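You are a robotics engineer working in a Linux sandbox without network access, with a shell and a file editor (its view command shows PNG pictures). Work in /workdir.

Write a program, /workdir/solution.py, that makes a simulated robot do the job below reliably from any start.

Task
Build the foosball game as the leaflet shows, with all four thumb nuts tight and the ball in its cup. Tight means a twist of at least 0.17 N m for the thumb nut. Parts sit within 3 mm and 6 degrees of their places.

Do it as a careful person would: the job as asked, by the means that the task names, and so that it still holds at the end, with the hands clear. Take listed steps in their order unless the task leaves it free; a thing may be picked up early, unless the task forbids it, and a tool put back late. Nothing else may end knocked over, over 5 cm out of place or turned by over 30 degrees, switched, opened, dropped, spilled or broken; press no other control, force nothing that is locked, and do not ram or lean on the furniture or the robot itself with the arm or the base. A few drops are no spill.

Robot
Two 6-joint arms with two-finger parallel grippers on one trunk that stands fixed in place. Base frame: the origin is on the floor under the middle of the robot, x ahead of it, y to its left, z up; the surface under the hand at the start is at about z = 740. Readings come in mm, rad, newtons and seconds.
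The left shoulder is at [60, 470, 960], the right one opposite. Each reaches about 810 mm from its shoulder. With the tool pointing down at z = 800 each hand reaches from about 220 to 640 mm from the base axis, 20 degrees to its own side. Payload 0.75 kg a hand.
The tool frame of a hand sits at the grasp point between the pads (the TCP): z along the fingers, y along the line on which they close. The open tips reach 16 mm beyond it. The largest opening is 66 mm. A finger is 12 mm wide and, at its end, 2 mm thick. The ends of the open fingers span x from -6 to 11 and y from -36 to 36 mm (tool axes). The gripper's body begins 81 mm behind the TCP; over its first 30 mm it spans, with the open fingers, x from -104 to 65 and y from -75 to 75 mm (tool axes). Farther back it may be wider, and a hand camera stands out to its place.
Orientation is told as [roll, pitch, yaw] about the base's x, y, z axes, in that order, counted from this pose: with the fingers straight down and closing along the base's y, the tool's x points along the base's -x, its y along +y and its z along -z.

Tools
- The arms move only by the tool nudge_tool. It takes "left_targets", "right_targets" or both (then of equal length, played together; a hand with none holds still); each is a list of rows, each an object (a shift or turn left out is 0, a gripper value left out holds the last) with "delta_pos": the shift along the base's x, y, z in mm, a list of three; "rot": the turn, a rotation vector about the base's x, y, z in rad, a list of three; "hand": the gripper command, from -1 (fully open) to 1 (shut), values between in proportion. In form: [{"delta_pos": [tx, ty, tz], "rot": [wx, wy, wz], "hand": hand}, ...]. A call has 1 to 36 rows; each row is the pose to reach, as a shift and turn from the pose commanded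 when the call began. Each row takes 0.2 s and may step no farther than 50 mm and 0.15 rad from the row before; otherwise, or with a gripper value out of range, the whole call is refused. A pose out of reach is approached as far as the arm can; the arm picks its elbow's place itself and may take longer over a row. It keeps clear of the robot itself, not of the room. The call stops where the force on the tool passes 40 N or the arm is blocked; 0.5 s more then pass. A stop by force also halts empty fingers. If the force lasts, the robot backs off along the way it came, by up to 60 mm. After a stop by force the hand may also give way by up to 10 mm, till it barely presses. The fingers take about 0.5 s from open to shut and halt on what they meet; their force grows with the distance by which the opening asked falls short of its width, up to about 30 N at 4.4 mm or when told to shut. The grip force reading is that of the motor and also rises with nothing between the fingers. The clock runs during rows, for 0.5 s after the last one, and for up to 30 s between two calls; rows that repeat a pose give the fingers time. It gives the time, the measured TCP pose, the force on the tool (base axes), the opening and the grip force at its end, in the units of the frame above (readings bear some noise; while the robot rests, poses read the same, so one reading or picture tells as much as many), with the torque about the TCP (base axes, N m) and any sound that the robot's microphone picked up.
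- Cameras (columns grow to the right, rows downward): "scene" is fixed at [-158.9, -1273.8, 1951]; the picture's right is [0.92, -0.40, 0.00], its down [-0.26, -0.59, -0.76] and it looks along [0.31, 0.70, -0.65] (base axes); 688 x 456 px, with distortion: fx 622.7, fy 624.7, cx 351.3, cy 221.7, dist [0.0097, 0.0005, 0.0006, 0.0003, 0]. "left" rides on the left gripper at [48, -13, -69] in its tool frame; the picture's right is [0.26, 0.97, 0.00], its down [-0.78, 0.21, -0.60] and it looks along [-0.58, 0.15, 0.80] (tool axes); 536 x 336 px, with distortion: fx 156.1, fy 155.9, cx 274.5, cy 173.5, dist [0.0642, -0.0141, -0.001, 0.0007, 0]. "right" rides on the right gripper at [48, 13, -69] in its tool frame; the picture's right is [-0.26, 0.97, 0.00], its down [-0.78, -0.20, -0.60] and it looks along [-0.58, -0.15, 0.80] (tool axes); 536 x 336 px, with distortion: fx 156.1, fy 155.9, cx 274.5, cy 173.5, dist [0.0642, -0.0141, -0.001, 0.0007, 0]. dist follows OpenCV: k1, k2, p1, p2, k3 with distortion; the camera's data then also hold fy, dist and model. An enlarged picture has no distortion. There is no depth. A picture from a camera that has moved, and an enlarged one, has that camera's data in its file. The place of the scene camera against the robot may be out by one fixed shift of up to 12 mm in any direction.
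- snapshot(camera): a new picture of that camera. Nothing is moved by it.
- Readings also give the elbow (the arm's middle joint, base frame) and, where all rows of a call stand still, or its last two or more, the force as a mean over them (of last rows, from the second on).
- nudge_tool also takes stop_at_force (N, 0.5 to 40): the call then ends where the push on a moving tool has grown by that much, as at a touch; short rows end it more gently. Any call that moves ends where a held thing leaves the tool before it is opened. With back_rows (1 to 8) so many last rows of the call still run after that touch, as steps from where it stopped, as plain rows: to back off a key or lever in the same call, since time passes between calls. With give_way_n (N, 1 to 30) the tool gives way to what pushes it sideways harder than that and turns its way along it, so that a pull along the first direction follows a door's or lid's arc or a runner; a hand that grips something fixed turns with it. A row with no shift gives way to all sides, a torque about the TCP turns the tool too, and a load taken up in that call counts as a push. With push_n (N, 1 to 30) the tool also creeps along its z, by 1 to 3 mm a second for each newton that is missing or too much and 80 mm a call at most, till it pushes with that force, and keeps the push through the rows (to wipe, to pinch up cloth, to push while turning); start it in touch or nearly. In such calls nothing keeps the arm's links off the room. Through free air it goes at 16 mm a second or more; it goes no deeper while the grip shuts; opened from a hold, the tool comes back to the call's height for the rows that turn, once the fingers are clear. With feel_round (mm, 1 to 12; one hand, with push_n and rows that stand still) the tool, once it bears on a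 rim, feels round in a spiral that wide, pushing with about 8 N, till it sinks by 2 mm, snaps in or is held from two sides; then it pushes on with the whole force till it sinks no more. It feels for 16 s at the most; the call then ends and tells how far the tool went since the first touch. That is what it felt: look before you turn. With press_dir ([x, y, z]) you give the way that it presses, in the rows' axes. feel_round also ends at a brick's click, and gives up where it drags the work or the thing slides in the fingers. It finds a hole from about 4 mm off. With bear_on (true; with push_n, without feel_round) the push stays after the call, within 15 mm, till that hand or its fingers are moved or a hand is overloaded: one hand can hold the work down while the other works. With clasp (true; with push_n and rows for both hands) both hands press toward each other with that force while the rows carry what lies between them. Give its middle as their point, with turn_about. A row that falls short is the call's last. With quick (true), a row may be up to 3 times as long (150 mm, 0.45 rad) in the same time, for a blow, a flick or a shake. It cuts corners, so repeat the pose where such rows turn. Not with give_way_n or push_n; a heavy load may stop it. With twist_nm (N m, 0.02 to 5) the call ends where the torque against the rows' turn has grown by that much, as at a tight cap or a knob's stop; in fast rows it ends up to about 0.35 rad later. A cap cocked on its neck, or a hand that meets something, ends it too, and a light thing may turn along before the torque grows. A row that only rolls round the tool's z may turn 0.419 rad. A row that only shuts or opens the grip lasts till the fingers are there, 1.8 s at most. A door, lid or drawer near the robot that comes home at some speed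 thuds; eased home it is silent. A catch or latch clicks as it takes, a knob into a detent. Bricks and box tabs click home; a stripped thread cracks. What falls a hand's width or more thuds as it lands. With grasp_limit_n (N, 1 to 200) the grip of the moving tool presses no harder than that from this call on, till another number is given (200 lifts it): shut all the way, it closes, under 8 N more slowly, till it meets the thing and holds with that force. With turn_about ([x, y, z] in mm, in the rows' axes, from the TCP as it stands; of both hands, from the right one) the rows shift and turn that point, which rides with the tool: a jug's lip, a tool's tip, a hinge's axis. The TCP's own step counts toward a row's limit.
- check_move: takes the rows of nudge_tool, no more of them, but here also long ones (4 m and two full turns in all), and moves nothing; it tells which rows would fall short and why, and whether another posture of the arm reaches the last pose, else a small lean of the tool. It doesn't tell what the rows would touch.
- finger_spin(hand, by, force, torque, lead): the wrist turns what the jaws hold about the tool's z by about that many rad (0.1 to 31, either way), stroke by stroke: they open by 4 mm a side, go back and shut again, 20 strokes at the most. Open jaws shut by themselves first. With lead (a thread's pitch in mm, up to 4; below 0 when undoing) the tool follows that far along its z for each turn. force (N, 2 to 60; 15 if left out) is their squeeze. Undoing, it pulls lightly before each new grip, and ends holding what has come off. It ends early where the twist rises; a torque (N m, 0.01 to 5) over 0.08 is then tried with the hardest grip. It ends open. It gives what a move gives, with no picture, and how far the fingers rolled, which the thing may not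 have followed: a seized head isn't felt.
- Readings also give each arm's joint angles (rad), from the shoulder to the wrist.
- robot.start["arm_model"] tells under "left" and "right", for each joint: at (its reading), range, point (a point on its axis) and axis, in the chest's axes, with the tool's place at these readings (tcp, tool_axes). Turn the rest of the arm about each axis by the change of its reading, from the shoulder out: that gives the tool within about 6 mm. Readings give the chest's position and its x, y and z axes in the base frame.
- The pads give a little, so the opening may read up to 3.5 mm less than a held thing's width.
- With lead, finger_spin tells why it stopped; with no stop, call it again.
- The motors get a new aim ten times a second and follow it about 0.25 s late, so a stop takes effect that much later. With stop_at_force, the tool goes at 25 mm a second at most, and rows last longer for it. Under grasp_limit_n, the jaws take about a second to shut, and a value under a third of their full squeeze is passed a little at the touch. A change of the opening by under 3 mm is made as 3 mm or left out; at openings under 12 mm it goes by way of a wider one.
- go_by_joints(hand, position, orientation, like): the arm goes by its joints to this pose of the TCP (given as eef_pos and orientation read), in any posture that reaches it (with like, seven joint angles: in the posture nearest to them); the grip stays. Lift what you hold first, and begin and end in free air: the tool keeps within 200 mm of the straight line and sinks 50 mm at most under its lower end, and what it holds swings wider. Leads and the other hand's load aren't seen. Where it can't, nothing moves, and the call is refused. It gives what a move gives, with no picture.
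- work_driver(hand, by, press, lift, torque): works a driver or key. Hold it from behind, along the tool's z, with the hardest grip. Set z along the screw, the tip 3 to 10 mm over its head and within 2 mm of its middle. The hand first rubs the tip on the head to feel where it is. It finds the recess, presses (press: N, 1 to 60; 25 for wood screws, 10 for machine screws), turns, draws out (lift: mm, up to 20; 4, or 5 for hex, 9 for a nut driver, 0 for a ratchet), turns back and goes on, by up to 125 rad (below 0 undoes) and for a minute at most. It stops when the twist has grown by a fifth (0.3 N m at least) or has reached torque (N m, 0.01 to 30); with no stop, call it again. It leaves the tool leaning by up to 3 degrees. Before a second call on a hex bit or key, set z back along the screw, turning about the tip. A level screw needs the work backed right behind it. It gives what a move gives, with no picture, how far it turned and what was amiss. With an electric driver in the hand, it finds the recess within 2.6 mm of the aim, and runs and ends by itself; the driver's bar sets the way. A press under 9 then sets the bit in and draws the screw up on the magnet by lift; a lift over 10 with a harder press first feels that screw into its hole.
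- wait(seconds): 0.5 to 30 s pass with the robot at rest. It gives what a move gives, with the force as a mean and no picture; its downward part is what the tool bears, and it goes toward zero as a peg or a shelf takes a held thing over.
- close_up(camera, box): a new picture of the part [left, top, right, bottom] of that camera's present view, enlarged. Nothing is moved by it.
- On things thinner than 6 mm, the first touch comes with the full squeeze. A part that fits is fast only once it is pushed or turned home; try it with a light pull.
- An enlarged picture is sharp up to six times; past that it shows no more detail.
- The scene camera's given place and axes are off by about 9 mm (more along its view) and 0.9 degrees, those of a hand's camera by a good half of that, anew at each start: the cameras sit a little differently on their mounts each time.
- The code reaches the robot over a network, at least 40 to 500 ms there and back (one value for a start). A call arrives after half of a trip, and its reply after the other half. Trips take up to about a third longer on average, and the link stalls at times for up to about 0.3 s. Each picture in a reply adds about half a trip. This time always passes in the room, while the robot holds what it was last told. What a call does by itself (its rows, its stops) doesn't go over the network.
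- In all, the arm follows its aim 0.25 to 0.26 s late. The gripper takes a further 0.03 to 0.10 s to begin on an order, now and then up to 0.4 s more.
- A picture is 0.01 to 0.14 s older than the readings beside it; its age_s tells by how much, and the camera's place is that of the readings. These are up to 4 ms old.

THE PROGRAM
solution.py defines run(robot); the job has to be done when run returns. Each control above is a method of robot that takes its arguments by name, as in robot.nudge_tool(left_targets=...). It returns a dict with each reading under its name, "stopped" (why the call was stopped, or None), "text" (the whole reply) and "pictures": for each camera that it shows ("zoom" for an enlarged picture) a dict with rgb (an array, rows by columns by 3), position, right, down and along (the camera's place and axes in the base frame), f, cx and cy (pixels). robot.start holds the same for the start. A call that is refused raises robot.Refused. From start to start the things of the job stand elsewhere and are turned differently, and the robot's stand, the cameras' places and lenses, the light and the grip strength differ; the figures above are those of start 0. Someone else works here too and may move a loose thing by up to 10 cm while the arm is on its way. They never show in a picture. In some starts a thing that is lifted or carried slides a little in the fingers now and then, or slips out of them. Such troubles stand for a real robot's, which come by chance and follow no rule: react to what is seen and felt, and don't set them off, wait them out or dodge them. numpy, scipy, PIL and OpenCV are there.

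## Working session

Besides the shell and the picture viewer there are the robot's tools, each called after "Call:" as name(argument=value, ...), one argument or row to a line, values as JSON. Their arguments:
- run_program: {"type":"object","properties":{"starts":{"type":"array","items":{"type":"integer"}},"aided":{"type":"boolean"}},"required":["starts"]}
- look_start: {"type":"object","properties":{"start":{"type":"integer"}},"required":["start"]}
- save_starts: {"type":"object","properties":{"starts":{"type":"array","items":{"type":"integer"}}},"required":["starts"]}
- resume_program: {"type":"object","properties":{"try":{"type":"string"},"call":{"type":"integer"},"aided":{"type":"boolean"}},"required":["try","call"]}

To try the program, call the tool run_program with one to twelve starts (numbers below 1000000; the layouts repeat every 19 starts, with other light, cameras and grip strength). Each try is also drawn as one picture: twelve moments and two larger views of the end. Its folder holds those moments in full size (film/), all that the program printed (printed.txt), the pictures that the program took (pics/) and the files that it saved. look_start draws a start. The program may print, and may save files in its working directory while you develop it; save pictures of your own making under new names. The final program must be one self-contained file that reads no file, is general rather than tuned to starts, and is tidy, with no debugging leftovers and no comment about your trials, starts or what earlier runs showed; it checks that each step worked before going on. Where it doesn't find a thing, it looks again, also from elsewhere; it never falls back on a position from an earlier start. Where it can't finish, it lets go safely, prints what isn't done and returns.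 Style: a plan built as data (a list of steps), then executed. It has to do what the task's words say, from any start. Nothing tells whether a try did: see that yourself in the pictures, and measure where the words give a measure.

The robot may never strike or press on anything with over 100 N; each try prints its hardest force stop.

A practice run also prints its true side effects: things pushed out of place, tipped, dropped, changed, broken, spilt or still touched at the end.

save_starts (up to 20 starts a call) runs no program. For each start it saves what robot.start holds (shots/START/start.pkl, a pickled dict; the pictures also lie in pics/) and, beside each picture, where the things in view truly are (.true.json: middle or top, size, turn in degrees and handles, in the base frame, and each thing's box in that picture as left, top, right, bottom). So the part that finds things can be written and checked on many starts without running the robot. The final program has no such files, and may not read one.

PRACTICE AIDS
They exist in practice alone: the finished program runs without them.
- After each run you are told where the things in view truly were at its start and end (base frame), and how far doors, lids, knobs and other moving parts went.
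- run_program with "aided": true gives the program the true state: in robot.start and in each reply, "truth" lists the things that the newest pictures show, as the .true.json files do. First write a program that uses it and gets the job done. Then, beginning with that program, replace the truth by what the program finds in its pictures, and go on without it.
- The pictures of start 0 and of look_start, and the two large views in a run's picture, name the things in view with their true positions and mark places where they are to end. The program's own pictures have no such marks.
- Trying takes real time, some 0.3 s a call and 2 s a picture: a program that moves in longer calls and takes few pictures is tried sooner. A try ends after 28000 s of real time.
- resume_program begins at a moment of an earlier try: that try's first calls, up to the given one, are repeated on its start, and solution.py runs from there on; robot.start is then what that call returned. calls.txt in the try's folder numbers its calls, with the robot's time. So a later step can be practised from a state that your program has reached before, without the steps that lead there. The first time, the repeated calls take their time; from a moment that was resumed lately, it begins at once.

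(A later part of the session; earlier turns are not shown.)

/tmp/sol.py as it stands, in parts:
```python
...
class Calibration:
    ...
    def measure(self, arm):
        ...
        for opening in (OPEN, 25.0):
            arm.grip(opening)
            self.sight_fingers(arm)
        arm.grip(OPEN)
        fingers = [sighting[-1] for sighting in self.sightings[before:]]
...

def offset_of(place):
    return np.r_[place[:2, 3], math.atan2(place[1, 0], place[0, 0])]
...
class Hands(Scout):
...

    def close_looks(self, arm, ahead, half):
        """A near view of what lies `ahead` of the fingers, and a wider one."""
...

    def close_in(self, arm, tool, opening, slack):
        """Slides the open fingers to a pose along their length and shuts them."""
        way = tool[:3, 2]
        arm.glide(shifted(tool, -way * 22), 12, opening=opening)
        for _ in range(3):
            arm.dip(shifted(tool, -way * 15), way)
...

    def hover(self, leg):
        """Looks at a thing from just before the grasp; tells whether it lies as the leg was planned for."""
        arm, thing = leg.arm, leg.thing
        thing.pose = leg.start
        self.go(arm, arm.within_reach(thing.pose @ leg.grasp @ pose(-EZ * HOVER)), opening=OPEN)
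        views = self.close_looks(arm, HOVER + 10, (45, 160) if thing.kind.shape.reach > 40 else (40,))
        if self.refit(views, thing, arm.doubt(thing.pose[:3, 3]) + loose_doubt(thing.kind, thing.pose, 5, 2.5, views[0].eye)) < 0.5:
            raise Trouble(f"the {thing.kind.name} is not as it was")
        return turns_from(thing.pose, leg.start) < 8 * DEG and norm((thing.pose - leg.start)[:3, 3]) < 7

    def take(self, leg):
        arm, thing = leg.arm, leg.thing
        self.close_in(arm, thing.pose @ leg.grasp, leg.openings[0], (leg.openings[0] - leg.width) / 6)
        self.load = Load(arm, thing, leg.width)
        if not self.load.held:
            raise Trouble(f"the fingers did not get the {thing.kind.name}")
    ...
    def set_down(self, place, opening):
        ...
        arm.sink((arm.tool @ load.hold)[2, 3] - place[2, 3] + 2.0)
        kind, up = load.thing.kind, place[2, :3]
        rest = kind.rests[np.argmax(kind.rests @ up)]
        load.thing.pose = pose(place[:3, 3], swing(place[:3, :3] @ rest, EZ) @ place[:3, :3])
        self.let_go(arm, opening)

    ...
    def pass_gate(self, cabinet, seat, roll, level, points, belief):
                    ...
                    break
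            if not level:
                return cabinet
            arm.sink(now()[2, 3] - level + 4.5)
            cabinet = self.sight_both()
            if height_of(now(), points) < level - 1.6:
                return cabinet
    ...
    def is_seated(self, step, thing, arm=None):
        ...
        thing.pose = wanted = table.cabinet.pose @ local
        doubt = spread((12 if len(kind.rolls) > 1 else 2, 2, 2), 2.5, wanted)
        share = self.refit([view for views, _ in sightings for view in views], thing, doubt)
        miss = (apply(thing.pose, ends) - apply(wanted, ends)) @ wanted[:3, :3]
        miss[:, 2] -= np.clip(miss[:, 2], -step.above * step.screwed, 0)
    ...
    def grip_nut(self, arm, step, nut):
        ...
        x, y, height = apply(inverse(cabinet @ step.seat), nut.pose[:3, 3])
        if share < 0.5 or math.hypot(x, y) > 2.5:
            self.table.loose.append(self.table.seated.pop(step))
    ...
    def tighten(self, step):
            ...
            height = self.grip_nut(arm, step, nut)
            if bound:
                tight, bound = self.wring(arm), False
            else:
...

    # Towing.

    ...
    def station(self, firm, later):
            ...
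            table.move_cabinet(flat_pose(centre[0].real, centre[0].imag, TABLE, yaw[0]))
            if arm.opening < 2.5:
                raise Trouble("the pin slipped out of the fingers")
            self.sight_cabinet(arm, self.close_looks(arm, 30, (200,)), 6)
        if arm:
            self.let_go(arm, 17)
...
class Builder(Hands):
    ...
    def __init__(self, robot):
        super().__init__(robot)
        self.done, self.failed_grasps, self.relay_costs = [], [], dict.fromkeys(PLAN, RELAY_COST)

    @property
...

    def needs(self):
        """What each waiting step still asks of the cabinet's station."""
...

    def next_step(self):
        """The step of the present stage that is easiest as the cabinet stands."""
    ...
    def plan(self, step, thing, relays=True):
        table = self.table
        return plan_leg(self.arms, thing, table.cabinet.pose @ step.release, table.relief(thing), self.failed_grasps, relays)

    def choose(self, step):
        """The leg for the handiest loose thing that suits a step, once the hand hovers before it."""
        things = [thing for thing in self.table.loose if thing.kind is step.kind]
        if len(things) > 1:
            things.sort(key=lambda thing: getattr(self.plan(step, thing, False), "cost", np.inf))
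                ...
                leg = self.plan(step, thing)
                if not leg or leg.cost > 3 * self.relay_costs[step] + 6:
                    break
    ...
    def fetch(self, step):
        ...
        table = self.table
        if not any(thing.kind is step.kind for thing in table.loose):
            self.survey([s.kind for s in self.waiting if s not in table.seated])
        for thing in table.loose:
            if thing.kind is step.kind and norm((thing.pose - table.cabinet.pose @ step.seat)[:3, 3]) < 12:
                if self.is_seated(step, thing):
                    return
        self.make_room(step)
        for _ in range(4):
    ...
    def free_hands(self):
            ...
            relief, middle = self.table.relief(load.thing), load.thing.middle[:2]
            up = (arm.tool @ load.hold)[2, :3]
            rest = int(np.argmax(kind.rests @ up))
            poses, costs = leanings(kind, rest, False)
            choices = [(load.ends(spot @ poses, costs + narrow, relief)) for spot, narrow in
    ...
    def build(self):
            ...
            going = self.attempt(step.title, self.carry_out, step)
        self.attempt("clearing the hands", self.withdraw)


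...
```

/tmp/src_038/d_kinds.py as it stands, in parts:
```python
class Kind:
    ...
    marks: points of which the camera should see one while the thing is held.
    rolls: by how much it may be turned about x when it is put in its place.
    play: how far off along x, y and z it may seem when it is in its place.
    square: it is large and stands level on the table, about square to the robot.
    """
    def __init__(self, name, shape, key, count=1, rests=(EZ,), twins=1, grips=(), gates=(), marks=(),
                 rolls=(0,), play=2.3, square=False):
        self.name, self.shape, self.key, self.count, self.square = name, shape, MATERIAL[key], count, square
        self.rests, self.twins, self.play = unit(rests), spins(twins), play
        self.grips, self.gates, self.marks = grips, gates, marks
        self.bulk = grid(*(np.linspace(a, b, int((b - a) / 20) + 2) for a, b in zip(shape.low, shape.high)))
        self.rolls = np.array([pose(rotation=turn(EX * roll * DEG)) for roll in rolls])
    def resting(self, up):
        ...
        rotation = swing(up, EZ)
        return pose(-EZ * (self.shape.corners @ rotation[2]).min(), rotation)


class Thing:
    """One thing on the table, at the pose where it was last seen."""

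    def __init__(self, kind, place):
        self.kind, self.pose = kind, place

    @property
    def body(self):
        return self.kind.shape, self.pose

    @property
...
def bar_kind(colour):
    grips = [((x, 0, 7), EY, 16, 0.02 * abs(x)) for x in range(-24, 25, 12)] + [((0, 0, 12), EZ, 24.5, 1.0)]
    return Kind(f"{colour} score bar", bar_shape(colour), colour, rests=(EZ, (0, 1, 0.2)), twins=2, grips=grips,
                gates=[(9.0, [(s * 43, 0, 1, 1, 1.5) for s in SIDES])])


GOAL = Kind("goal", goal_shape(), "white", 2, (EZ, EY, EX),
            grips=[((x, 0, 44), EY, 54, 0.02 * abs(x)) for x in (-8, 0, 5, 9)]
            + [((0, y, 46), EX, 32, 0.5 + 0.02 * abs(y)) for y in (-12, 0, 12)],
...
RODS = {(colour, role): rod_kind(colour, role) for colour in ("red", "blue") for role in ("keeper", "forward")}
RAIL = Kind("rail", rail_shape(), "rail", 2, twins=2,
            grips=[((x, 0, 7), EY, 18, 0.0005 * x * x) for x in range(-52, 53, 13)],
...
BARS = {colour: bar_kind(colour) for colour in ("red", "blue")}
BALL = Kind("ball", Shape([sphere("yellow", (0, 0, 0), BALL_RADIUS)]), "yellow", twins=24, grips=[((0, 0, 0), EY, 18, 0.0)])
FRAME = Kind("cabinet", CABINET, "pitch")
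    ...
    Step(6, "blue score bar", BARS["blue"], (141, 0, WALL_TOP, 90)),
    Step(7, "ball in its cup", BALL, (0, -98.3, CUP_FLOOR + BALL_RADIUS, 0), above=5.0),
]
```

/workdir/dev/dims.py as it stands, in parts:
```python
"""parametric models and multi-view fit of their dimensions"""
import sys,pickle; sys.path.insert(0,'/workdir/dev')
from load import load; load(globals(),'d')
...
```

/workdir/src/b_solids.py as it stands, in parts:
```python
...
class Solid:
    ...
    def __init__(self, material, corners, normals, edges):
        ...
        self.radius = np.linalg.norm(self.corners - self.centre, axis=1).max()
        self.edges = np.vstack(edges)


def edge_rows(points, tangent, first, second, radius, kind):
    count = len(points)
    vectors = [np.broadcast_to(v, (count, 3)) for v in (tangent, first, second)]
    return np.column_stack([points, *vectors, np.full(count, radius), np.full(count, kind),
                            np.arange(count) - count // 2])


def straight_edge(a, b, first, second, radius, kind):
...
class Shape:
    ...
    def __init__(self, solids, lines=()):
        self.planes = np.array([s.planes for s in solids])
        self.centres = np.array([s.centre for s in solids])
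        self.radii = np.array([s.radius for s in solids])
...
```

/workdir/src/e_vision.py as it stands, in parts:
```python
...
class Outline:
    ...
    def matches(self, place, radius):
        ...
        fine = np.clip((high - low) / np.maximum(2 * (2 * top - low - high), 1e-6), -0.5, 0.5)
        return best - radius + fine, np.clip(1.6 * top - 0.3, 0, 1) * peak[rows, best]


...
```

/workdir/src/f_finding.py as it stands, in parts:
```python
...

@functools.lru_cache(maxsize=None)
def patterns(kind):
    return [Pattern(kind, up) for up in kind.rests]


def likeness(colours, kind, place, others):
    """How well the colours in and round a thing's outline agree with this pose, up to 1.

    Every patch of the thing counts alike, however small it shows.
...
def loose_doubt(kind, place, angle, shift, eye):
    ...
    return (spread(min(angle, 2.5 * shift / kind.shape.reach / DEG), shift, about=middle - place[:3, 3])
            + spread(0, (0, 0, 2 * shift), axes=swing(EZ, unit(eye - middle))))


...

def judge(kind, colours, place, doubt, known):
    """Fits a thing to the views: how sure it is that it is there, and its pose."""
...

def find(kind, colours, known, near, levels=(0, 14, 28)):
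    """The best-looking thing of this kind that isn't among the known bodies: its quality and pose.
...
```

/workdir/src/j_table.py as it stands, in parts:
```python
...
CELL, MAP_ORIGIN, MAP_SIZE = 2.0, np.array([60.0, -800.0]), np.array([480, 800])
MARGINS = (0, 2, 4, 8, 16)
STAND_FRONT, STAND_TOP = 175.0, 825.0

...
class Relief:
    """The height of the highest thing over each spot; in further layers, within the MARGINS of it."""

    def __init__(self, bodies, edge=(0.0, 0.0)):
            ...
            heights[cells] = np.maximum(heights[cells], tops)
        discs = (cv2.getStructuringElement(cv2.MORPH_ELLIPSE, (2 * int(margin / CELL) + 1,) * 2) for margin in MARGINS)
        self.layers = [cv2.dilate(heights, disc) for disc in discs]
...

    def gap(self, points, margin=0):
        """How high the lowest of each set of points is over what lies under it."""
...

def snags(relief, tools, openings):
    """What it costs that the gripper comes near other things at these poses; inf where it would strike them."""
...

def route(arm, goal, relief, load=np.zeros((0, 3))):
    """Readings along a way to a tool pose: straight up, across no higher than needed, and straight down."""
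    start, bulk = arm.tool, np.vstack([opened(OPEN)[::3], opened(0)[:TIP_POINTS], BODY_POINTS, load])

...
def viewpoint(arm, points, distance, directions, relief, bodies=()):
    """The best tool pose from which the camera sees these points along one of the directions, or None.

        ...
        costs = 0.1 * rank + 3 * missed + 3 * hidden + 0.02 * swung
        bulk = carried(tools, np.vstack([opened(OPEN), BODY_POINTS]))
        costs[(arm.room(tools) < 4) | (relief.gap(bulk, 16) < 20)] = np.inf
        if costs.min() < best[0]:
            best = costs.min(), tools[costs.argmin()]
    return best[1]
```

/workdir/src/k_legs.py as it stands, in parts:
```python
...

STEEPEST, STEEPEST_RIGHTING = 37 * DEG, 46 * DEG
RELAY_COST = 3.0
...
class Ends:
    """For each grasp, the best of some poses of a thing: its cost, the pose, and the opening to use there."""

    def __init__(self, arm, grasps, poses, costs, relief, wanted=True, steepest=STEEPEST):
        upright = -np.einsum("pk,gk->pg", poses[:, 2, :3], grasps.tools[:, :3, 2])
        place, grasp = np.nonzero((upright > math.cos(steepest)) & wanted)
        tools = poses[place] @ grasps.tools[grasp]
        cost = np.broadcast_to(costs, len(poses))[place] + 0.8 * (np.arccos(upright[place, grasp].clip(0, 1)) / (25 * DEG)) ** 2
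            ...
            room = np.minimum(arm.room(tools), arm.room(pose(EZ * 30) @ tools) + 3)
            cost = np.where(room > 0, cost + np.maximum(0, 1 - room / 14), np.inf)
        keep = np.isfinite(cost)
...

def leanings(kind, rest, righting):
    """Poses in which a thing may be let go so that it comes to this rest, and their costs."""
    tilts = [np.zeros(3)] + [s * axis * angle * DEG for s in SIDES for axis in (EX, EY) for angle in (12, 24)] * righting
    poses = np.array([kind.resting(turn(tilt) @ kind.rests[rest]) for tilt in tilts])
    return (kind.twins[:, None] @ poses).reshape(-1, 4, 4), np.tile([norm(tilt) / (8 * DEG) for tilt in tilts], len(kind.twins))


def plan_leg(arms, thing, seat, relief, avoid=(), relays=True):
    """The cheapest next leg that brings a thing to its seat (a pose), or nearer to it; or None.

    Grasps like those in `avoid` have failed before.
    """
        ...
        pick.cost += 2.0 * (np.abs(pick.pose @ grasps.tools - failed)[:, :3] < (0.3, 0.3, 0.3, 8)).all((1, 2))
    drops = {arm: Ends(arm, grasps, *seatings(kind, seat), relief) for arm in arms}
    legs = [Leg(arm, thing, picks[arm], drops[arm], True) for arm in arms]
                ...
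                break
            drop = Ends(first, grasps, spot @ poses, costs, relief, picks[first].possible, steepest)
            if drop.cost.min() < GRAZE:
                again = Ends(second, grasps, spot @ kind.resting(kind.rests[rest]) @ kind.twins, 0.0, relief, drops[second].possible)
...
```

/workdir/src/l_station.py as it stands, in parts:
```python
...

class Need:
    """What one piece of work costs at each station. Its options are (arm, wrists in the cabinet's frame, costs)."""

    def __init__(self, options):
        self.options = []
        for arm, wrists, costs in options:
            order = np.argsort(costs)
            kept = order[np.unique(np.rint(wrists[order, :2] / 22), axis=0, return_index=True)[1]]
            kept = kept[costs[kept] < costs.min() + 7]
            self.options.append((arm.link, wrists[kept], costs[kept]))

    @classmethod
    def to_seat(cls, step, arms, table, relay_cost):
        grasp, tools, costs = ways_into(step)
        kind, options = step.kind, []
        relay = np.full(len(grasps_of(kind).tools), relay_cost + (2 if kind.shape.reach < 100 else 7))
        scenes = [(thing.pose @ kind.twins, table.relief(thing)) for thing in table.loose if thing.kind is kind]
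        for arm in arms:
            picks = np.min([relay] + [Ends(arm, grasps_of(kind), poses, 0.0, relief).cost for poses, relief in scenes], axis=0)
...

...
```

```bash
cd /workdir; cat > /tmp/e1.py <<'E'
import sys; sys.path.insert(0,'/workdir/dev')
from ed import *
# --- merged shape
sub('b_','''        self.edges = np.vstack(edges)

''','''        self.edges = np.vstack(edges)

    def placed(self, place):
        """A copy at a pose that is turned about z only."""
        rows = self.edges.copy()
        rows[:, :3] = apply(place, rows[:, :3])
        rows[:, 3:12] = (rows[:, 3:12].reshape(-1, 3) @ place[:3, :3].T).reshape(-1, 9)
        return Solid(list(MATERIAL)[self.material], apply(place, self.corners), self.planes[:, :3] @ place[:3, :3].T, [rows])

''')
sub('b_','''        self.planes = np.array([s.planes for s in solids])
''','''        self.solids, self.lines = solids, lines
        self.planes = np.array([s.planes for s in solids])
''')
open('/workdir/src/d_kinds.py','a').write('''

@functools.lru_cache(maxsize=None)
def built(steps):
    """The cabinet with the things of these steps in their seats, as one kind of thing."""
    solids = [solid.placed(step.seat) for step in steps for solid in step.kind.shape.solids]
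    return Kind("cabinet", Shape(CABINET.solids + solids, CABINET.lines), "pitch")
''')
# --- kinds
sub('d_','''    rolls: by how much it may be turned about x when it is put in its place.
''','''    rolls: by how much it may be turned about x when it is put in its place.
    leans: from which angles it falls back to its first rest.
''')
sub('d_','''rolls=(0,), play=2.3, square=False):''','''rolls=(0,), leans=(12, 24), play=2.3, square=False):''')
sub('d_','''        self.grips, self.gates, self.marks = grips, gates, marks
''','''        self.grips, self.gates, self.marks, self.leans = grips, gates, marks, leans
        self.skin = np.vstack([shape.corners, shape.edges[::4, :3]])
''')
sub('d_','''        return pose(-EZ * (self.shape.corners @ rotation[2]).min(), rotation)
''','''        return pose(-EZ * (self.shape.corners @ rotation[2]).min(), rotation)

    def settled(self, place):
        """The number of the rest to which it falls when it is let go at this pose, and its pose then."""
        nearness = (place @ self.twins)[:, 2, :3] @ self.rests.T + 0.2 * (np.arange(len(self.rests)) == 0)
        twin, rest = np.unravel_index(nearness.argmax(), nearness.shape)
        rotation = (place @ self.twins[twin])[:3, :3]
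        return int(rest), pose(place[:3, 3], swing(rotation @ self.rests[rest], EZ) @ rotation)

    def sway(self, place):
        """The doubt about the pose of a thing that rolls freely about its x."""
        return spread((10 * (len(self.rolls) > 1), 0, 0), 0, place)
''')
between('d_','''    grips = [((x, 0, 7), EY, 16''','''GOAL = Kind''','''    grips = [((x, 0, 7), EY, 16, 0.02 * abs(x)) for x in range(-24, 25, 12)] + [((0, 0, 12), EZ, 24.5, 1.0)]
    grips += [((s * 47, 0, 5.4), EZ, 10.8, 1.2) for s in SIDES]
    return Kind(f"{colour} score bar", bar_shape(colour), colour, rests=(EZ, EY), twins=2, grips=grips, leans=(34, 40),
                gates=[(9.0, [(s * 43, 0, 1, 1, 1.5) for s in SIDES])])


''')
between('d_','''RAIL = Kind("rail"''','''            marks=''','''RAIL = Kind("rail", rail_shape(), "rail", 2, (EZ, EY), 2, leans=(40, 46),
            grips=[((x, 0, 7), EY, 18, 0.6 * abs(x / 26) ** 3) for x in range(-39, 40, 13)]
            + [((x, 0, 6), EZ, 12, 0.6 * abs(x / 26) ** 3) for x in (-26, 0, 26)],
''')
sub('d_','''"yellow", twins=24, grips=[((0, 0, 0), EY, 18, 0.0)])''','''"yellow", twins=24, play=5.0,
            grips=[((0, 0, 0), EY, 18, 0.0)])''')
sub('d_','''(0, -98.3, CUP_FLOOR + BALL_RADIUS, 0), above=5.0)''','''(0, -98.3, 67.0, 0), above=3.5)''')
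# --- finding
sub('f_','''            + spread(0, (0, 0, 2 * shift), axes=swing(EZ, unit(eye - middle))))
''','''            + spread(0, (0, 0, 2 * shift), axes=swing(EZ, unit(eye - middle))) + kind.sway(place))
''')
between('f_','''def judge(''','''def find(''','''def supported(kind, place, known, eye):
    """From 1 down to 0 as a thing at this pose would hang in the air or be sunk in the ground."""
    relief, points = Relief(known), apply(place, kind.skin)
    afloat = min(relief.gap(points, 8), points[:, 2].min() - TABLE - 20)
    sunk = -relief.gap(points, -16)
    return float(np.clip(1.5 - (max(afloat, sunk) - 0.03 * norm(eye - place[:3, 3])) / 10, 0, 1))


def judge(kind, colours, place, doubt, known):
    """Fits a thing to the views: how sure it is that it is there, and its pose."""
    found = fit([c.view for c in colours], kind.shape, place, doubt, known)
    quality = math.sqrt(found.share * likeness(colours, kind, found.pose, known))
    return quality * (supported(kind, found.pose, known, colours[0].view.eye) if known else 1.0), found.pose


''')
# --- relief
sub('j_','''MARGINS = (0, 2, 4, 8, 16)
''','')
sub('j_','''    """The height of the highest thing over each spot; in further layers, within the MARGINS of it."""''','''    """The height of the highest thing over each spot."""''')
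between('j_','''        discs = (cv2''','''    def gap(''','''        self.layers = {0: heights}

    def layer(self, margin):
        """The greatest height within a margin of each spot; with a margin below 0, the least."""
        if margin not in self.layers:
            disc = cv2.getStructuringElement(cv2.MORPH_ELLIPSE, (2 * int(abs(margin) / CELL) + 1,) * 2)
            self.layers[margin] = (cv2.dilate if margin > 0 else cv2.erode)(self.layers[0], disc)
        return self.layers[margin]

    def under(self, points, margin=0):
        x, y = np.moveaxis(np.clip((points[..., :2] - MAP_ORIGIN) / CELL + 0.5, 0, MAP_SIZE - 1).astype(int), -1, 0)
        return self.layer(margin)[x, y]

''')
sub('l_','''*table.loose).layers[0]''','''*table.loose).layer(0)''')
sub('l_','''table.inside()]).layers[MARGINS.index(16)]''','''table.inside()]).layer(16)''')
sub('l_','''Relief([]).layers[MARGINS.index(16)]''','''Relief([]).layer(16)''')
# --- stand, looks
between('j_','''def snags(''','''def route(''','''BULK = np.vstack([opened(OPEN)[::3], opened(OPEN)[:TIP_POINTS], BODY_POINTS])


def cramped(tools):
    """Whether the hand would be so near the robot's own stand that it isn't let go there."""
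    near = tools[..., 0, 3] < STAND_FRONT + 260
    bulk = carried(tools[near], BULK)
    near[near] = ((bulk[..., 0] < STAND_FRONT + 14) & (bulk[..., 2] < STAND_TOP + 12)).any(-1)
    return near


def snags(relief, tools, openings):
    """What it costs that the gripper comes near other things at these poses; inf where it would strike them."""
    fingers = carried(tools, opened(openings))
    cost = sum(price * (relief.gap(fingers, margin) < 0.3) for margin, price in ((0, GRAZE), (2, 1.8), (4, 0.6), (8, 0.25)))
    strikes = (relief.gap(fingers[:, :TIP_POINTS]) < 0.3) | (relief.gap(fingers) < -14)
    return np.where(strikes | (relief.gap(carried(tools, BODY_POINTS), 8) < 2), np.inf, cost)


def roomiest(arm, tools, relief):
    """The first of these poses that the open hand reaches well clear of everything; else the best of them."""
    tools = np.array([arm.within_reach(tool) for tool in tools])
    return tools[np.argmax(np.minimum(relief.gap(carried(tools, BULK), 8), 6) + np.minimum(arm.room(tools), 0) - 50 * cramped(tools))]


def beside(arm, tool, distance, relief):
    """A pose at one side of this one, from which a second look tells how far away things are."""
    sides = sorted(SIDES, key=lambda side: -min(arm.room(tool @ pose(EY * side * distance)), 20))
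    return roomiest(arm, [shifted(tool @ pose(EY * side * distance), EZ * rise) for rise in (5, 25, 45) for side in sides], relief)


''')
sub('j_','''np.vstack([opened(OPEN)[::3], opened(0)[:TIP_POINTS], BODY_POINTS, load])''','''np.vstack([BULK, opened(0)[:TIP_POINTS], load])''')
sub('j_','''    """The best tool pose from which the camera sees these points along one of the directions, or None.''','''    """The cost of the best tool pose from which the camera sees these points along one of the directions, and the pose.''')
sub('j_','''        bulk = carried(tools, np.vstack([opened(OPEN), BODY_POINTS]))
        costs[(arm.room(tools) < 4) | (relief.gap(bulk, 16) < 20)] = np.inf''','''        costs[(arm.room(tools) < 4) | (relief.gap(carried(tools, BULK), 16) < 20)] = np.inf''')
sub('j_','''    return best[1]
''','''    return best
''')
# --- legs
sub('k_','''37 * DEG, 46 * DEG''','''37 * DEG, 56 * DEG''')
sub('k_','''    """For each grasp, the best of some poses of a thing: its cost, the pose, and the opening to use there."""

    def __init__(self, arm, grasps, poses, costs, relief, wanted=True, steepest=STEEPEST):''','''    """For each grasp, the best of some poses of a thing: its cost, the pose, and the opening to use there.

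    `margin` is the reach to spare that is wanted, as the thing may come to sit askew in the fingers.
    """

    def __init__(self, arm, grasps, poses, costs, relief, wanted=True, steepest=STEEPEST, margin=1.0):''')
sub('k_','''            cost = np.where(room > 0, cost + np.maximum(0, 1 - room / 14), np.inf)''','''            cost = cost + np.interp(room, (0, margin, margin + 14), (1 + 0.3 * margin, 1, 0))
            cost[(room < 0) | cramped(tools)] = np.inf''')
between('k_','''def leanings(''','''def plan_leg(''','''def leanings(kind, rest, righting):
    """Poses in which a thing may be let go so that it comes to this rest, and their costs."""
    poses, costs = [kind.resting(kind.rests[rest])], [0.0]
    axes = (EX,) if kind.shape.slender else (EX, EY)
    for side, axis, angle, rise in itertools.product(SIDES, axes, kind.leans * righting, (0, 9)):
        poses.append(shifted(kind.resting(turn(side * axis * angle * DEG) @ kind.rests[rest]), EZ * rise))
        costs.append(1.5 * angle / min(kind.leans) + 0.15 * rise)
    return (kind.twins[:, None] @ np.array(poses)).reshape(-1, 4, 4), np.tile(costs, len(kind.twins))


''')
sub('k_','''def plan_leg(arms, thing, seat, relief, avoid=(), relays=True):''','''def plan_leg(arms, thing, seat, relief, margin, avoid=(), relays=True):''')
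sub('k_','''*seatings(kind, seat), relief) for arm in arms}''','''*seatings(kind, seat), relief, margin=margin) for arm in arms}''')
sub('k_','''relief, picks[first].possible, steepest)
            if drop.cost.min() < GRAZE:''','''relief, picks[first].possible, steepest, 8.0)
            if drop.cost.min() < GRAZE + 3 * righting:''')
# --- station
between('l_','''class Need:''','''    def cost(self, centres, yaws):
        best = np.full''','''class Need:
    """What one piece of work costs at each station.

    Its options are (arm, wrists in the cabinet's frame, costs); `margin` is the reach to spare that it wants.
    """

    def __init__(self, options, margin=4.0):
        self.options, self.margin = [], margin
        for arm, wrists, costs in options:
            order = np.argsort(costs)
            kept = order[np.unique(np.rint(wrists[order, :2] / 22), axis=0, return_index=True)[1]]
            kept = kept[costs[kept] < costs.min(initial=np.inf) + 7]
            self.options.append((arm.link, wrists[kept], costs[kept]))

    @classmethod
    def to_seat(cls, step, arms, table, relay_cost, margin):
        grasp, tools, costs = ways_into(step)
        kind, options = step.kind, []
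        relay = np.full(len(grasps_of(kind).tools), relay_cost + (2 if kind.shape.reach < 100 else 7))
        scenes = [(thing.pose @ kind.twins, table.relief(thing)) for thing in table.loose if thing.kind is kind]
        for arm in arms:
            picks = np.min([relay] + [Ends(arm, grasps_of(kind), poses, 0.0, relief).cost for poses, relief in scenes], axis=0)
            options.append((arm, arm.link.wrist(tools) + EZ * 27, costs + picks[grasp]))
        return cls(options, margin)

    @classmethod
    def to_take(cls, thing, arms, table):
        """For a thing that is in the cabinet."""
        _, tools, costs = Ends(None, grasps_of(thing.kind), thing.pose @ thing.kind.twins, 0.0, table.relief(thing)).all
        tools, costs = inverse(table.cabinet.pose) @ tools[np.isfinite(costs)], costs[np.isfinite(costs)]
        return cls([(arm, arm.link.wrist(tools) + EZ * 27, 0.5 * costs) for arm in arms])

    @classmethod
    def to_tighten(cls, step, arms):
        return cls([(arm, step.seat[None, :3, 3] + EZ * (NUT_GRIP + arm.link.hand), np.zeros(1)) for arm in arms])

''')
sub('l_','''            best = np.minimum(best, (costs + np.interp(spare, (-400, -3, 3, 18), (100, 25, 1.2, 0))).min(1))
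        return best''','''            prices = np.interp(spare, (-400, -3, 0.3 * self.margin, self.margin, self.margin + 15), (100, 25, 7, 1.2, 0))
            best = np.minimum(best, (costs + prices).min(1, initial=100))
        return best''')
sub('l_','''np.array([0.1 * pulls if pulls else 3.0])''','''np.array([0.4 + 0.15 * pulls if pulls else 3.0])''')
# --- scout
between('m_','''        target, relief = points.mean(0), self.table.relief()''','''    # The cabinet.''','''        target, relief, offers = points.mean(0), self.table.relief(), []
        for arm in arms or self.arms:
            outward = unit((target - arm.link.shoulder) * (1, 1, 0))
            slants = [outward * math.sin(angle * DEG) - EZ * math.cos(angle * DEG) for angle in range(0, 60, 11)]
            cost, tool = viewpoint(arm, points, distance, slants if directions is None else directions, relief,
                                   self.table.bodies(*without) if without else ())
            offers.append((cost + 0.17 * (arm in self.parked), arm, tool))
        _, arm, tool = min(offers, key=lambda offer: offer[0])
        if tool is None:
            return None
        self.go(arm, tool, opening=OPEN)
        return arm

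''')
sub('m_','''find(FRAME, [Colours(view)], [], (area.mean(0), 400), (0,))''','''find(built(tuple(self.table.seated)), [Colours(view)], [], (area.mean(0), 400), (0,))''')
between('m_','''    def refit(''','''    def orient_goal(''','''    def refit(self, views, thing, doubt):
        """Fits a thing anew; tells whether the views show it well enough for that."""
        found = fit(views, thing.kind.shape, thing.pose, doubt + thing.kind.sway(thing.pose), self.table.bodies(thing))
        record(thing.kind.name, views, [(thing.kind.shape, found.pose)], share=found.share, count=found.count)
        if found.share < 0.47 or found.count < 12:
            return False
        thing.pose = found.pose
        return True

    def recognise(self, views, thing, radius, sure):
        """Fits a loose thing anew and, unless that is `sure`, looks for it within a radius; tells whether it shows."""
        table, kind, known, eye = self.table, thing.kind, self.table.bodies(thing), views[0].eye
        colours = [Colours(view, table.masks()) for view in views]
        for c, other in itertools.product(colours, table.assembly + table.loose):
            if other is not thing and other.kind.key == kind.key:
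                c.claim(*other.body)
        quality, place = judge(kind, colours, thing.pose, loose_doubt(kind, thing.pose, 6, 5, eye), known)
        quality *= in_sight(colours, kind, place) > 0.7
        record("kept", views, [(kind.shape, place)], kind=kind, quality=quality)
        if quality < sure:
            quality, place = max((quality + 0.03, place), find(kind, colours, known, (thing.middle, radius), ALL_LEVELS),
                                 key=lambda offer: offer[0])
            record("refound", views, [(kind.shape, place)], kind=kind, quality=quality)
        if quality > 0.57:
            thing.pose = place
            thing.pose = shifted(place, (eye - thing.middle) * table.sunken(thing) / (eye[2] - thing.middle[2]))
        return quality > 0.57

    def inspect(self, thing):
        """Takes two near looks at a loose thing and its neighbours, and looks for it if it has been moved."""
        table, kind = self.table, thing.kind
        for margin in (35, 150):
            area = thing.corners(margin) * (1, 1, 0) + EZ * thing.middle[2]
            arm = self.face(area, np.clip(110 + 0.7 * kind.shape.reach + 1.3 * margin, 170, 360), without=[thing])
            if not arm:
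                continue
            views = [arm.look(area)]
            self.go(arm, beside(arm, arm.tool, 45, table.relief()))
            views.append(arm.look(area))
            if self.recognise(views, thing, kind.shape.reach + margin, 0.8):
                for other in table.loose:
                    if other is not thing and all(view.shows(view.project(other.corners())[0], 0).all() for view in views):
                        self.recognise(views, other, other.kind.shape.reach + 10, 0.68)
                return self.orient_goal(thing) if kind is GOAL else None
        table.loose.remove(thing)
        raise Trouble(f"the {kind.name} is not where it was")

''')
E
python3 /tmp/e1.py && grep -n "refit(" src/*.py
```

```text
src/m_scout.py:171:    def refit(self, views, thing, doubt):
src/m_scout.py:228:                self.refit([view], goal, loose_doubt(GOAL, goal.pose, 2, 2.5, view.eye))
src/n_hands.py:99:        if self.refit(views, thing, arm.doubt(thing.pose[:3, 3]) + loose_doubt(thing.kind, thing.pose, 5, 2.5, views[0].eye)) < 0.5:
src/n_hands.py:120:            if load.held and self.refit(views, thing, doubt) > 0.5:
src/n_hands.py:254:        share = self.refit([view for views, _ in sightings for view in views], thing, doubt)
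src/n_hands.py:271:        share = self.refit(views, nut, spread(0.5, (0.7, 0.7, 1.2)))
```

```bash
cd /workdir; for s in 0 6 9 2 8; do echo "== $s"; grep -E ' (stroke|wring|nut height)' runs/038_start$s/log.txt | python3 -c "
import sys,re
out=''
for l in sys.stdin:
    if ' nut height' in l: h=float(re.search(r'height=(\S+)',l)[1]); out+=(' | ' if h<4.5 or '|' not in out[-14:] or 1 else '')+'h%.1f'%h
    elif 'stroke' in l: out+=' %s%s'%('S' if 'stopped=None' not in l else '',re.search(r'moment=\[.*, (\S+)\]',l)[1])
    else: out+=' w'+re.search(r'twist=(\S+)',l)[1][:4]
print(out[:620].replace(' | ','|').replace('0.','.'))"; done
```

```text
== 0
|h5.6 -.03|h5.1 .01|h4.4 .05|h3.3 .0|h2.5 .04|h1.8 .03|h.9 S-.35|h.3 w.48 w.54|h5.4 .04|h4.8 .1|h3.7 -.02|h3.0 -.01|h2.0 .07|h1.3 -.02|h.3 S-.35|h-.1 w.25 w.19 w.07 w.13 w.39 w.56|h5.8 .08|h5.2 .01|h4.3 .0|h3.2 .02|h2.4 .05|h1.8 .06|h.6 S-.47|h-.1 w.32 w.26 w.16 w.08 w.28 w.56|h5.5 .09|h4.9 .13|h4.2 .11|h3.4 -.06|h2.3 .17|h1.6 .11|h.7 S-.35|h-.1 w.57 w.31
== 6
|h4.7 .06|h4.8 .1|h4.3 .03|h2.6 -.02|h1.8 .05|h1.1 -.02|h.2 S-.19|h.3 w.59 w.48|h5.4 .06|h4.5 .08|h3.8 .07|h2.9 .06|h1.8 .05|h1.2 .08|h-.1 S-.22|h-.5 w.35 w.55|h5.0 -.03|h3.9 .0|h3.6 -.02|h2.9 .03|h1.6 .02|h.8 -.01|h.4 S-.23|h-.5 w.30 w.30|h5.2 .08|h4.9 .06|h4.1 .03|h3.1 .05|h2.1 .06|h1.3 .03|h.3 S-.38|h-.3 w.53 w.60
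== 9
|h4.8 .11|h3.5 .05|h2.6 .0|h1.9 .04|h1.0 .03|h.1 .05|h-.6 S-.39|h-1.4 S-.4|h-.5 w.22 w.22 w.03 w.17 w.46 w.58|h5.8 -.06|h5.0 -.02|h4.4 -.03|h3.2 .0|h2.6 .07|h1.8 .0|h1.1 S-.27|h.2 w.04 w.10 w.33 w.58|h6.4 .02|h5.4 .09|h4.4 .06|h3.8 .07|h2.8 .05|h2.0 .07|h1.2 S-.36|h.5 w.26 w.06 w.12 w.42 w.46|h5.9 .07|h5.2 .07|h4.3 .02|h3.3 .07|h2.5 .03|h1.4 .11|h.5 S-.55|h.1 w.52 w.51
== 2
|h6.1 .05|h5.0 -.01|h3.9 .07|h3.1 .09|h2.3 -.01|h1.1 .07|h.5 S-.05|h-.2 w.21 w.32 w.39|h6.2 .04|h5.3 .06|h4.6 .03|h3.3 .03|h2.6 .05|h1.6 .06|h.4 S-.35|h.3 w.26 w.45 w.52|h4.9 -.03|h4.2 .03|h3.3 .08|h2.5 -.03|h1.6 .15|h1.4 .08|h-.1 S-.38|h-.3 w.37 w.31|h5.4 .09|h4.9 .06|h3.9 .08|h3.1 .07|h2.2 .03|h1.4 .04|h1.0 S-.36|h.2 w.18 w.15 w.25 w.50 w.61
== 8
|h5.7 .09|h3.7 .02|h2.8 .09|h2.1 .09|h1.3 .03|h.6 .07|h-.4 S-.33|h-1.0 w.41 w.31|h7.1 .03|h5.2 .13|h4.4 .08|h3.6 .15|h2.8 .13|h2.1 .13|h1.1 S-.11|h.2 w.33 w.36|h7.2 .08|h5.5 .09|h4.7 .01|h3.6 .08|h2.7 .09|h2.1 .07|h1.3 S-.22|h.8 w.06 w-.0 w.26 w.39 w.38|h6.0 .04|h5.4 .03|h4.6 .12|h3.7 .05|h3.0 .06|h2.1 .03|h1.2 S-.25|h-.6 S-.2|h-.7 w.17 w.42 w.41
```

```bash
cd /workdir; cat > /tmp/e2.py <<'E'
import sys; sys.path.insert(0,'/workdir/dev')
from ed import *
sub('n_','''def offset_of(place):''','''def round_about(point, size):
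    """The corners of a flat box round a point."""
    return point + block((-size, -size, -0.3 * size), (size, size, 0.3 * size))


def offset_of(place):''')
between('n_','''    def close_looks(''','''    def close_in(''','''    def close_looks(self, arm, ahead, sizes):
        """A near view of what lies `ahead` of the fingers, and a wider one."""
        return [arm.look(round_about(apply(arm.tool, EZ * ahead), size)) for size in sizes]

''')
sub('n_','''        arm.glide(shifted(tool, -way * 22), 12, opening=opening)
''','''        arm.grip(opening)
        arm.glide(shifted(tool, -way * 22), 12)
''')
between('n_','''    def hover(''','''    def take(''','''    def hover(self, leg):
        """Looks at a thing from two places just before the grasp; tells whether it lies as the leg was planned for."""
        arm, thing, relief = leg.arm, leg.thing, self.table.relief()
        thing.pose = leg.start
        tool = thing.pose @ leg.grasp
        before = roomiest(arm, [tool @ pose(-EZ * (HOVER + more)) for more in (0, 15, 30, 45)], relief)
        self.go(arm, beside(arm, before, 32, relief), opening=OPEN)
        views = [arm.look(round_about(apply(tool, EZ * 10), 50))]
        self.go(arm, before) if relief.gap(carried(between(arm.tool, before, 0.5), BULK), 8) < 2 else arm.glide(before, 12)
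        views += [arm.look(round_about(apply(tool, EZ * 10), size)) for size in (45, 160)[:1 + (thing.kind.shape.reach > 40)]]
        if not self.refit(views, thing, arm.doubt(thing.pose[:3, 3]) + loose_doubt(thing.kind, thing.pose, 5, 2.5, views[1].eye)):
            raise Trouble(f"the {thing.kind.name} is not as it was")
        return turns_from(thing.pose, leg.start) < 8 * DEG and norm((thing.pose - leg.start)[:3, 3]) < 7

''')
sub('n_','''self.refit(views, thing, doubt) > 0.5:''','''self.refit(views, thing, doubt):''')
between('n_','''        kind, up = load.thing.kind, place[2, :3]''','''        self.let_go(arm, opening)''','''        load.thing.pose = load.thing.kind.settled(place)[1]
''')
sub('n_','''                    break
            if not level:''','''                    break
            if max(misses(tried - aim, points)) > 3.5:
                break
            if not level:''')
sub('n_','''            if height_of(now(), points) < level - 1.6:''','''            if height_of(now(), points) < level - 1.6 and max(misses(offset_of(now()), points)) < 5:''')
between('n_','''        doubt = spread((12 if''','''        miss = (apply''','''        shows = self.refit([view for views, _ in sightings for view in views], thing, spread(2, 2.5) + kind.sway(wanted))
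''')
sub('n_','''miss=miss.round(1).tolist(), share=share)
        if share < 0.45 or''','''miss=miss.round(1).tolist())
        if not shows or''')
sub('n_','''        share = self.refit(views, nut, spread(0.5, (0.7, 0.7, 1.2)))''','''        shows = self.refit(views, nut, spread(0.5, (0.7, 0.7, 1.2)))''')
sub('n_','''        if share < 0.5 or math.hypot''','''        if not shows or math.hypot''')
between('n_','''            if bound:
''','''    # Towing.''','''            careful = bound or height < 1.7
            tight = careful and self.wring(arm)
            if not careful:
                bound = bool(arm.roll(STROKE - arm.read[5], 0.4, 0.9, twist_nm=0.14)["stopped"])
                record("stroke", None, stopped=bound, angle=arm.read[5], moment=arm.reply[f"{arm.side}_moment"])
            arm.relax()
            arm.grip(38)
            if tight or bound:
                arm.glide(arm.within_reach(pose(nut.pose[:3, 3] + EZ * (NUT_GRIP + 24), arm.tool[:3, :3])), 8)
            else:
                arm.sink(-5, step=5)
            if tight and height < 2.2:
                nut.pose = self.table.cabinet.pose @ step.seat
                return
            arm.roll(-STROKE - arm.read[5], 0.4)
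        raise Trouble("the nut does not get tight")

    def wring(self, arm):
        """Turns a gripped nut step by step, in smaller ones while it binds; tells whether it got tight."""
        twists = [0.0, 0.0]
        while arm.read[5] < STROKE - 0.15 and len(twists) < 60:
            angle = min(0.1 if max(twists[-6:]) > 0.15 else 0.35, STROKE - arm.read[5])
            twists.append(arm.roll(angle, 0.4)[f"{arm.side}_moment"][2])
            record("wring", None, twist=twists[-1], opening=arm.opening)
            if sorted(twists)[-2] > TIGHT or twists[-1] > 1.6 * TIGHT:
                return True
        return False

    # Centring.

    def sight_creep(self, step, arm, views):
        """How far a seated rod has slid from the middle."""
        table, rod = self.table, self.table.seated[step]
        cabinet = self.sight_cabinet(arm, views)
        for view in views:
            view.pose = table.cabinet.pose @ inverse(cabinet) @ view.pose
        rod.pose = seat = table.cabinet.pose @ step.seat
        if not self.refit(views, rod, spread(0.2, (5.5, 0.4, 0.4), seat)):
            raise Trouble(f"the {step.title} does not show in its slots")
        record("creep", None, creep=apply(inverse(seat), rod.pose[:3, 3]))
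        return apply(inverse(seat), rod.pose[:3, 3])[0]

    def centre(self, step):
        """Slides a rod back to the middle if it has crept along its slots."""
        table, rod = self.table, self.table.seated[step]
        for _ in range(4):
            arm = self.face(rod.corners(), 240)
            if not arm:
                break
            creep = self.sight_creep(step, arm, [arm.look(rod.corners(20)), arm.look(table.cabinet.corners())])
            if abs(creep) < 1.4:
                return
            picks = {arm: Ends(arm, grasps_of(rod.kind), rod.pose[None], 0.0, table.relief(rod), margin=8.0) for arm in self.arms}
            leg = min((Leg(arm, rod, pick, pick, True) for arm, pick in picks.items()), key=lambda leg: leg.cost)
            if not np.isfinite(leg.cost):
                break
            self.hover(leg)
            self.close_in(leg.arm, rod.pose @ leg.grasp, leg.openings[0], 1.0)
            for _ in range(6):
                creep = self.sight_creep(step, leg.arm, self.close_looks(leg.arm, 16, (45, 160)))
                if abs(creep) < 0.7:
                    break
                leg.arm.sink(-creep, rod.pose[:3, 0], 3)
            self.let_go(leg.arm, leg.openings[0])
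        raise Trouble(f"the {step.title} can't be brought to the middle")

''')
sub('n_','''            if arm.opening < 2.5:
                raise Trouble("the pin slipped out of the fingers")
            self.sight_cabinet(arm, self.close_looks(arm, 30, (200,)), 6)
''','''            if arm.opening > 2.5:
                self.sight_cabinet(arm, self.close_looks(arm, 30, (200,)), 6)
            else:
                self.let_go(arm, 17)
                self.locate_cabinet()
                arm = held = None
''')
# builder
sub('o_','''        self.done, self.failed_grasps, self.relay_costs = [], [], dict.fromkeys(PLAN, RELAY_COST)
''','''        self.done, self.failed_grasps = [], []
        self.tries, self.relay_costs = dict.fromkeys(PLAN, 0), dict.fromkeys(PLAN, RELAY_COST)
''')
between('o_','''    def needs(self):''','''    def next_step(''','''    def margin(self, step):
        """The reach to spare that a step is planned with; it grows with each setback."""
        return float(np.clip(5 + 5 * self.tries[step], 10, 25))

    def needs(self):
        """What each waiting step still asks of the cabinet's station."""
        return {step: [Need.to_seat(step, self.arms, self.table, self.relay_costs[step], self.margin(step))
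                       for _ in range(step not in self.table.seated)]
                + [Need.to_tighten(step, self.arms) for _ in range(step.screwed)] for step in self.waiting}

    def candidates(self, step):
        """The loose things that suit a step; one that lies in the cabinet has to go first."""
        return ([thing for thing in self.table.inside() if thing.kind is step.kind]
                or [thing for thing in self.table.loose if thing.kind is step.kind])

    def make_room(self, step):
        """Once the score bars are on, no pin is left to draw the cabinet by: all that follows has to be in reach."""
        table, needs = self.table, self.needs()
        firm = needs.pop(step) + [Need.to_take(thing, self.arms, table) for thing in table.inside() if thing.kind is step.kind]
        later = sum(needs.values(), [])
        if step.kind in BARS.values() and len(needs) == 1:
            firm, later = firm + later, [Need.to_take(table.seated[rod], self.arms, table) for rod in SLIDING]
        self.station(firm, later)

''')
sub('o_','''table.relief(thing), self.failed_grasps, relays)''','''table.relief(thing), self.margin(step),
                        self.failed_grasps, relays)''')
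sub('o_','''        things = [thing for thing in self.table.loose if thing.kind is step.kind]
        if len''','''        things = self.candidates(step)
        if len''')
sub('o_','''leg.cost > 3 * self.relay_costs[step] + 6:''','''leg.cost > 3 * self.relay_costs[step] + 8 + 10 * (thing.pose[2, 2] < 0.8):''')
sub('o_','''        if not any(thing.kind is step.kind for thing in table.loose):
            self.survey([s.kind for s in self.waiting if s not in table.seated])
        for thing in table.loose:
            if thing.kind is step.kind and norm((thing.pose - table.cabinet.pose @ step.seat)[:3, 3]) < 12:
                if self.is_seated(step, thing):
                    return
''','''        self.tries[step] += 1
        missing = [s.kind for s in self.waiting if s not in table.seated]
        if sum(thing.kind is step.kind for thing in table.loose) < min(missing.count(step.kind), 1 + (self.tries[step] in (2, 3))):
            self.survey(missing)
        for thing in self.candidates(step):
            if norm((thing.pose - table.cabinet.pose @ step.seat)[:3, 3]) < 12 and self.is_seated(step, thing):
                return
''')
sub('o_','''            up = (arm.tool @ load.hold)[2, :3]
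            rest = int(np.argmax(kind.rests @ up))
''','''            rest = kind.settled(arm.tool @ load.hold)[0]
''')
sub('o_','''        self.attempt("clearing the hands", self.withdraw)
''','''        for step in SLIDING * going:
            record("checkpoint", None, builder=self)
            if not self.attempt(step.title, self.centre, step):
                print(f"not done: centring the {step.title}")
        self.attempt("clearing the hands", self.withdraw)
''')
sub('d_','''above=3.5),
]
''','''above=3.5),
]
SLIDING = [step for step in PLAN if step.kind in RODS.values()]
''')
E
python3 /tmp/e2.py; python3 dev/build.py /tmp/sol.py; cat dev/t_plan.py | head -50; cat dev/truth.py
```

```text
unused const PARTS
2759 lines, longest 139
"""plans the whole job on true layouts, without physics"""
exec(open('/workdir/dev/env.py').read()); exec(open('/workdir/dev/tpose.py').read())
from truth import things
G=[]
def record(tag,v,**k): G.append((tag,k))
KIND={k.name:k for k in PARTS}; KIND['side rail']=RAIL; KIND['yellow ball']=BALL
BOARDS={0:((398,-331,0),(391,300,0),(656,-58,-3)),1:((448,-279,0),(466,358,-1),(680,38,1)),3:((454,-330,0),(448,302,18),(686,-65,0)),4:((451,-329,0),(442,284,0),(708,4,2)),
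 6:((400,-283,0),(382,349,-5),(657,58,-2)),9:((547,-332,0),(561,319,2),(806,-29,0)),10:((500,-379,0),(491,254,-3),(757,-143,-2)),12:((558,-174,0),(556,478,0),(808,91,0))}
def world(k):
    TT=things(k); c=[t for t in TT if 'cabinet' in t['name']][0]
    T=Table(flat_pose(*c['centre'][:2],740,c['yaw']*DEG)@pose((0,13.4,0)))
    for t in TT:
        if t['name'] not in KIND: continue
        kind=KIND[t['name']]; R=turn(EZ*(t['yaw']*DEG+(math.pi/2 if 'rod' in t['name'] or 'bar' in t['name'] else 0)))
        if kind is NUT and t['tilt']>30: R=R@turn(EY*t['tilt']*DEG)
        P=pose(np.array(t['centre'])-R@kind.shape.middle,R); low=apply(P,kind.shape.corners)[:,2].min()
        T.loose.append(Thing(kind,shifted(P,EZ*max(0,740-low))))
    if k in BOARDS: T.fixtures=[Thing(kind,flat_pose(x,y,740,a*DEG)) for kind,(x,y,a) in zip((TRAY,RACK,LEAFLET),BOARDS[k])]; T.edge=(BOARDS[k][0][0]-210,0)
    for _ in range(1):
        base=Relief([f.body for f in T.fixtures])
        for t in T.loose:
            if 'rod' not in t.kind.name and t.kind is not NUT and t.kind is not BALL: t.pose=shifted(t.pose,EZ*max(0,-base.gap(apply(t.pose,t.kind.shape.corners))))
    class R: start=pickle.load(open(f'/workdir/shots/{k}/start.pkl','rb'))
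    return T,[Arm(R,h) for h in('left','right')]
def lean(T): return math.acos(-T[2,2])/DEG
def station(T,arms,needs,log):
    n=0; held=None; rng=np.random.default_rng(1); grips=0
    while n<60:
        G.clear(); pull=plan_tow(T,arms,needs,n>0,held)
        if pull is None: break
        grips+=pull[0]!=held; held=pull[0]; c,y=station_of(T.cabinet.pose); s=pull[1]*min(1,30/abs(pull[1]))
        for _ in range(2): c,y=towed(c,y,flat(PINS[held]),s/2)
        T.move_cabinet(flat_pose(c[0].real,c[0].imag,740,y[0])); n+=1
    if n: log.append('TOW%d/%d>(%d,%d|%d)'%(grips,n,*T.cabinet.pose[:2,3],yaw_of(T.cabinet.pose)/DEG))
if __name__=='__main__':
  for k in map(int,sys.argv[1].split(',')):
    T,arms=world(k); log=['%d (%d,%d|%d)'%(k,*T.cabinet.pose[:2,3],yaw_of(T.cabinet.pose)/DEG)]; waiting=list(PLAN); t0=time.time()
    while waiting:
        needs={s:Need.to_seat(s,arms,T) for s in waiting}; tight={s:Need.to_tighten(s,arms) for s in waiting if s.screwed}
        here=station_of(T.cabinet.pose)
        step=min((s for s in waiting if s.stage==waiting[0].stage),key=lambda s:needs[s].cost(*here)[0]+(tight[s].cost(*here)[0] if s.screwed else 0))
        first=needs.pop(step); station(T,arms,[first,*needs.values(),*tight.values()],log)
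        for n in range(4):
            legs=[plan_leg(arms,t,T.cabinet.pose@step.release,T.relief(t)) for t in T.loose if t.kind is step.kind]; legs=[l for l in legs if l]
            if not legs: log.append('!!NONE '+step.title); leg=None; break
            leg=min(legs,key=lambda l:l.cost); log.append('%s%s%.1f[%d,%d]%s'%(step.kind.name.split()[-1][:4],leg.arm.side[0].upper(),leg.cost,lean(leg.start@leg.grasp),lean(leg.end@leg.grasp),'' if leg.last else '>%d,%d,%d'%tuple(leg.end[:3,3]-EZ*740)))
            leg.thing.pose=leg.end if leg.last else pose(leg.end[:3,3],swing(leg.end[:3,2],EZ)@leg.end[:3,:3])
            if leg.last: break
        t=leg.thing if leg else [t for t in T.loose if t.kind is step.kind][0]
        T.loose.remove(t); t.pose=T.cabinet.pose@step.seat; T.seated[step]=t
import json,glob
def things(k):
    out={}
    for cam in('scene','left','right'):
        for t in json.load(open(f'/workdir/shots/{k}/pics/000_{cam}.true.json'))['things']:
            out[(t['name'],tuple(t['centre']))]=t
    return list(out.values())
if __name__=='__main__':
    ab={'foosball cabinet':'CAB','red keeper rod':'rk','blue forward rod':'bf','red forward rod':'rf','blue keeper rod':'bk','side rail':'rail','goal':'goal','red score bar':'rbar','blue score bar':'bbar','yellow ball':'ball','thumb nut':'nut'}
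    for k in range(14):
        print(k,' '.join('%s(%d,%d,%d|%d%s)'%(ab.get(t['name'],t['name']),*t['centre'],t['yaw'],' t%d'%t['tilt'] if t['tilt'] else '') for t in sorted(things(k),key=lambda t:ab.get(t['name']))))
```

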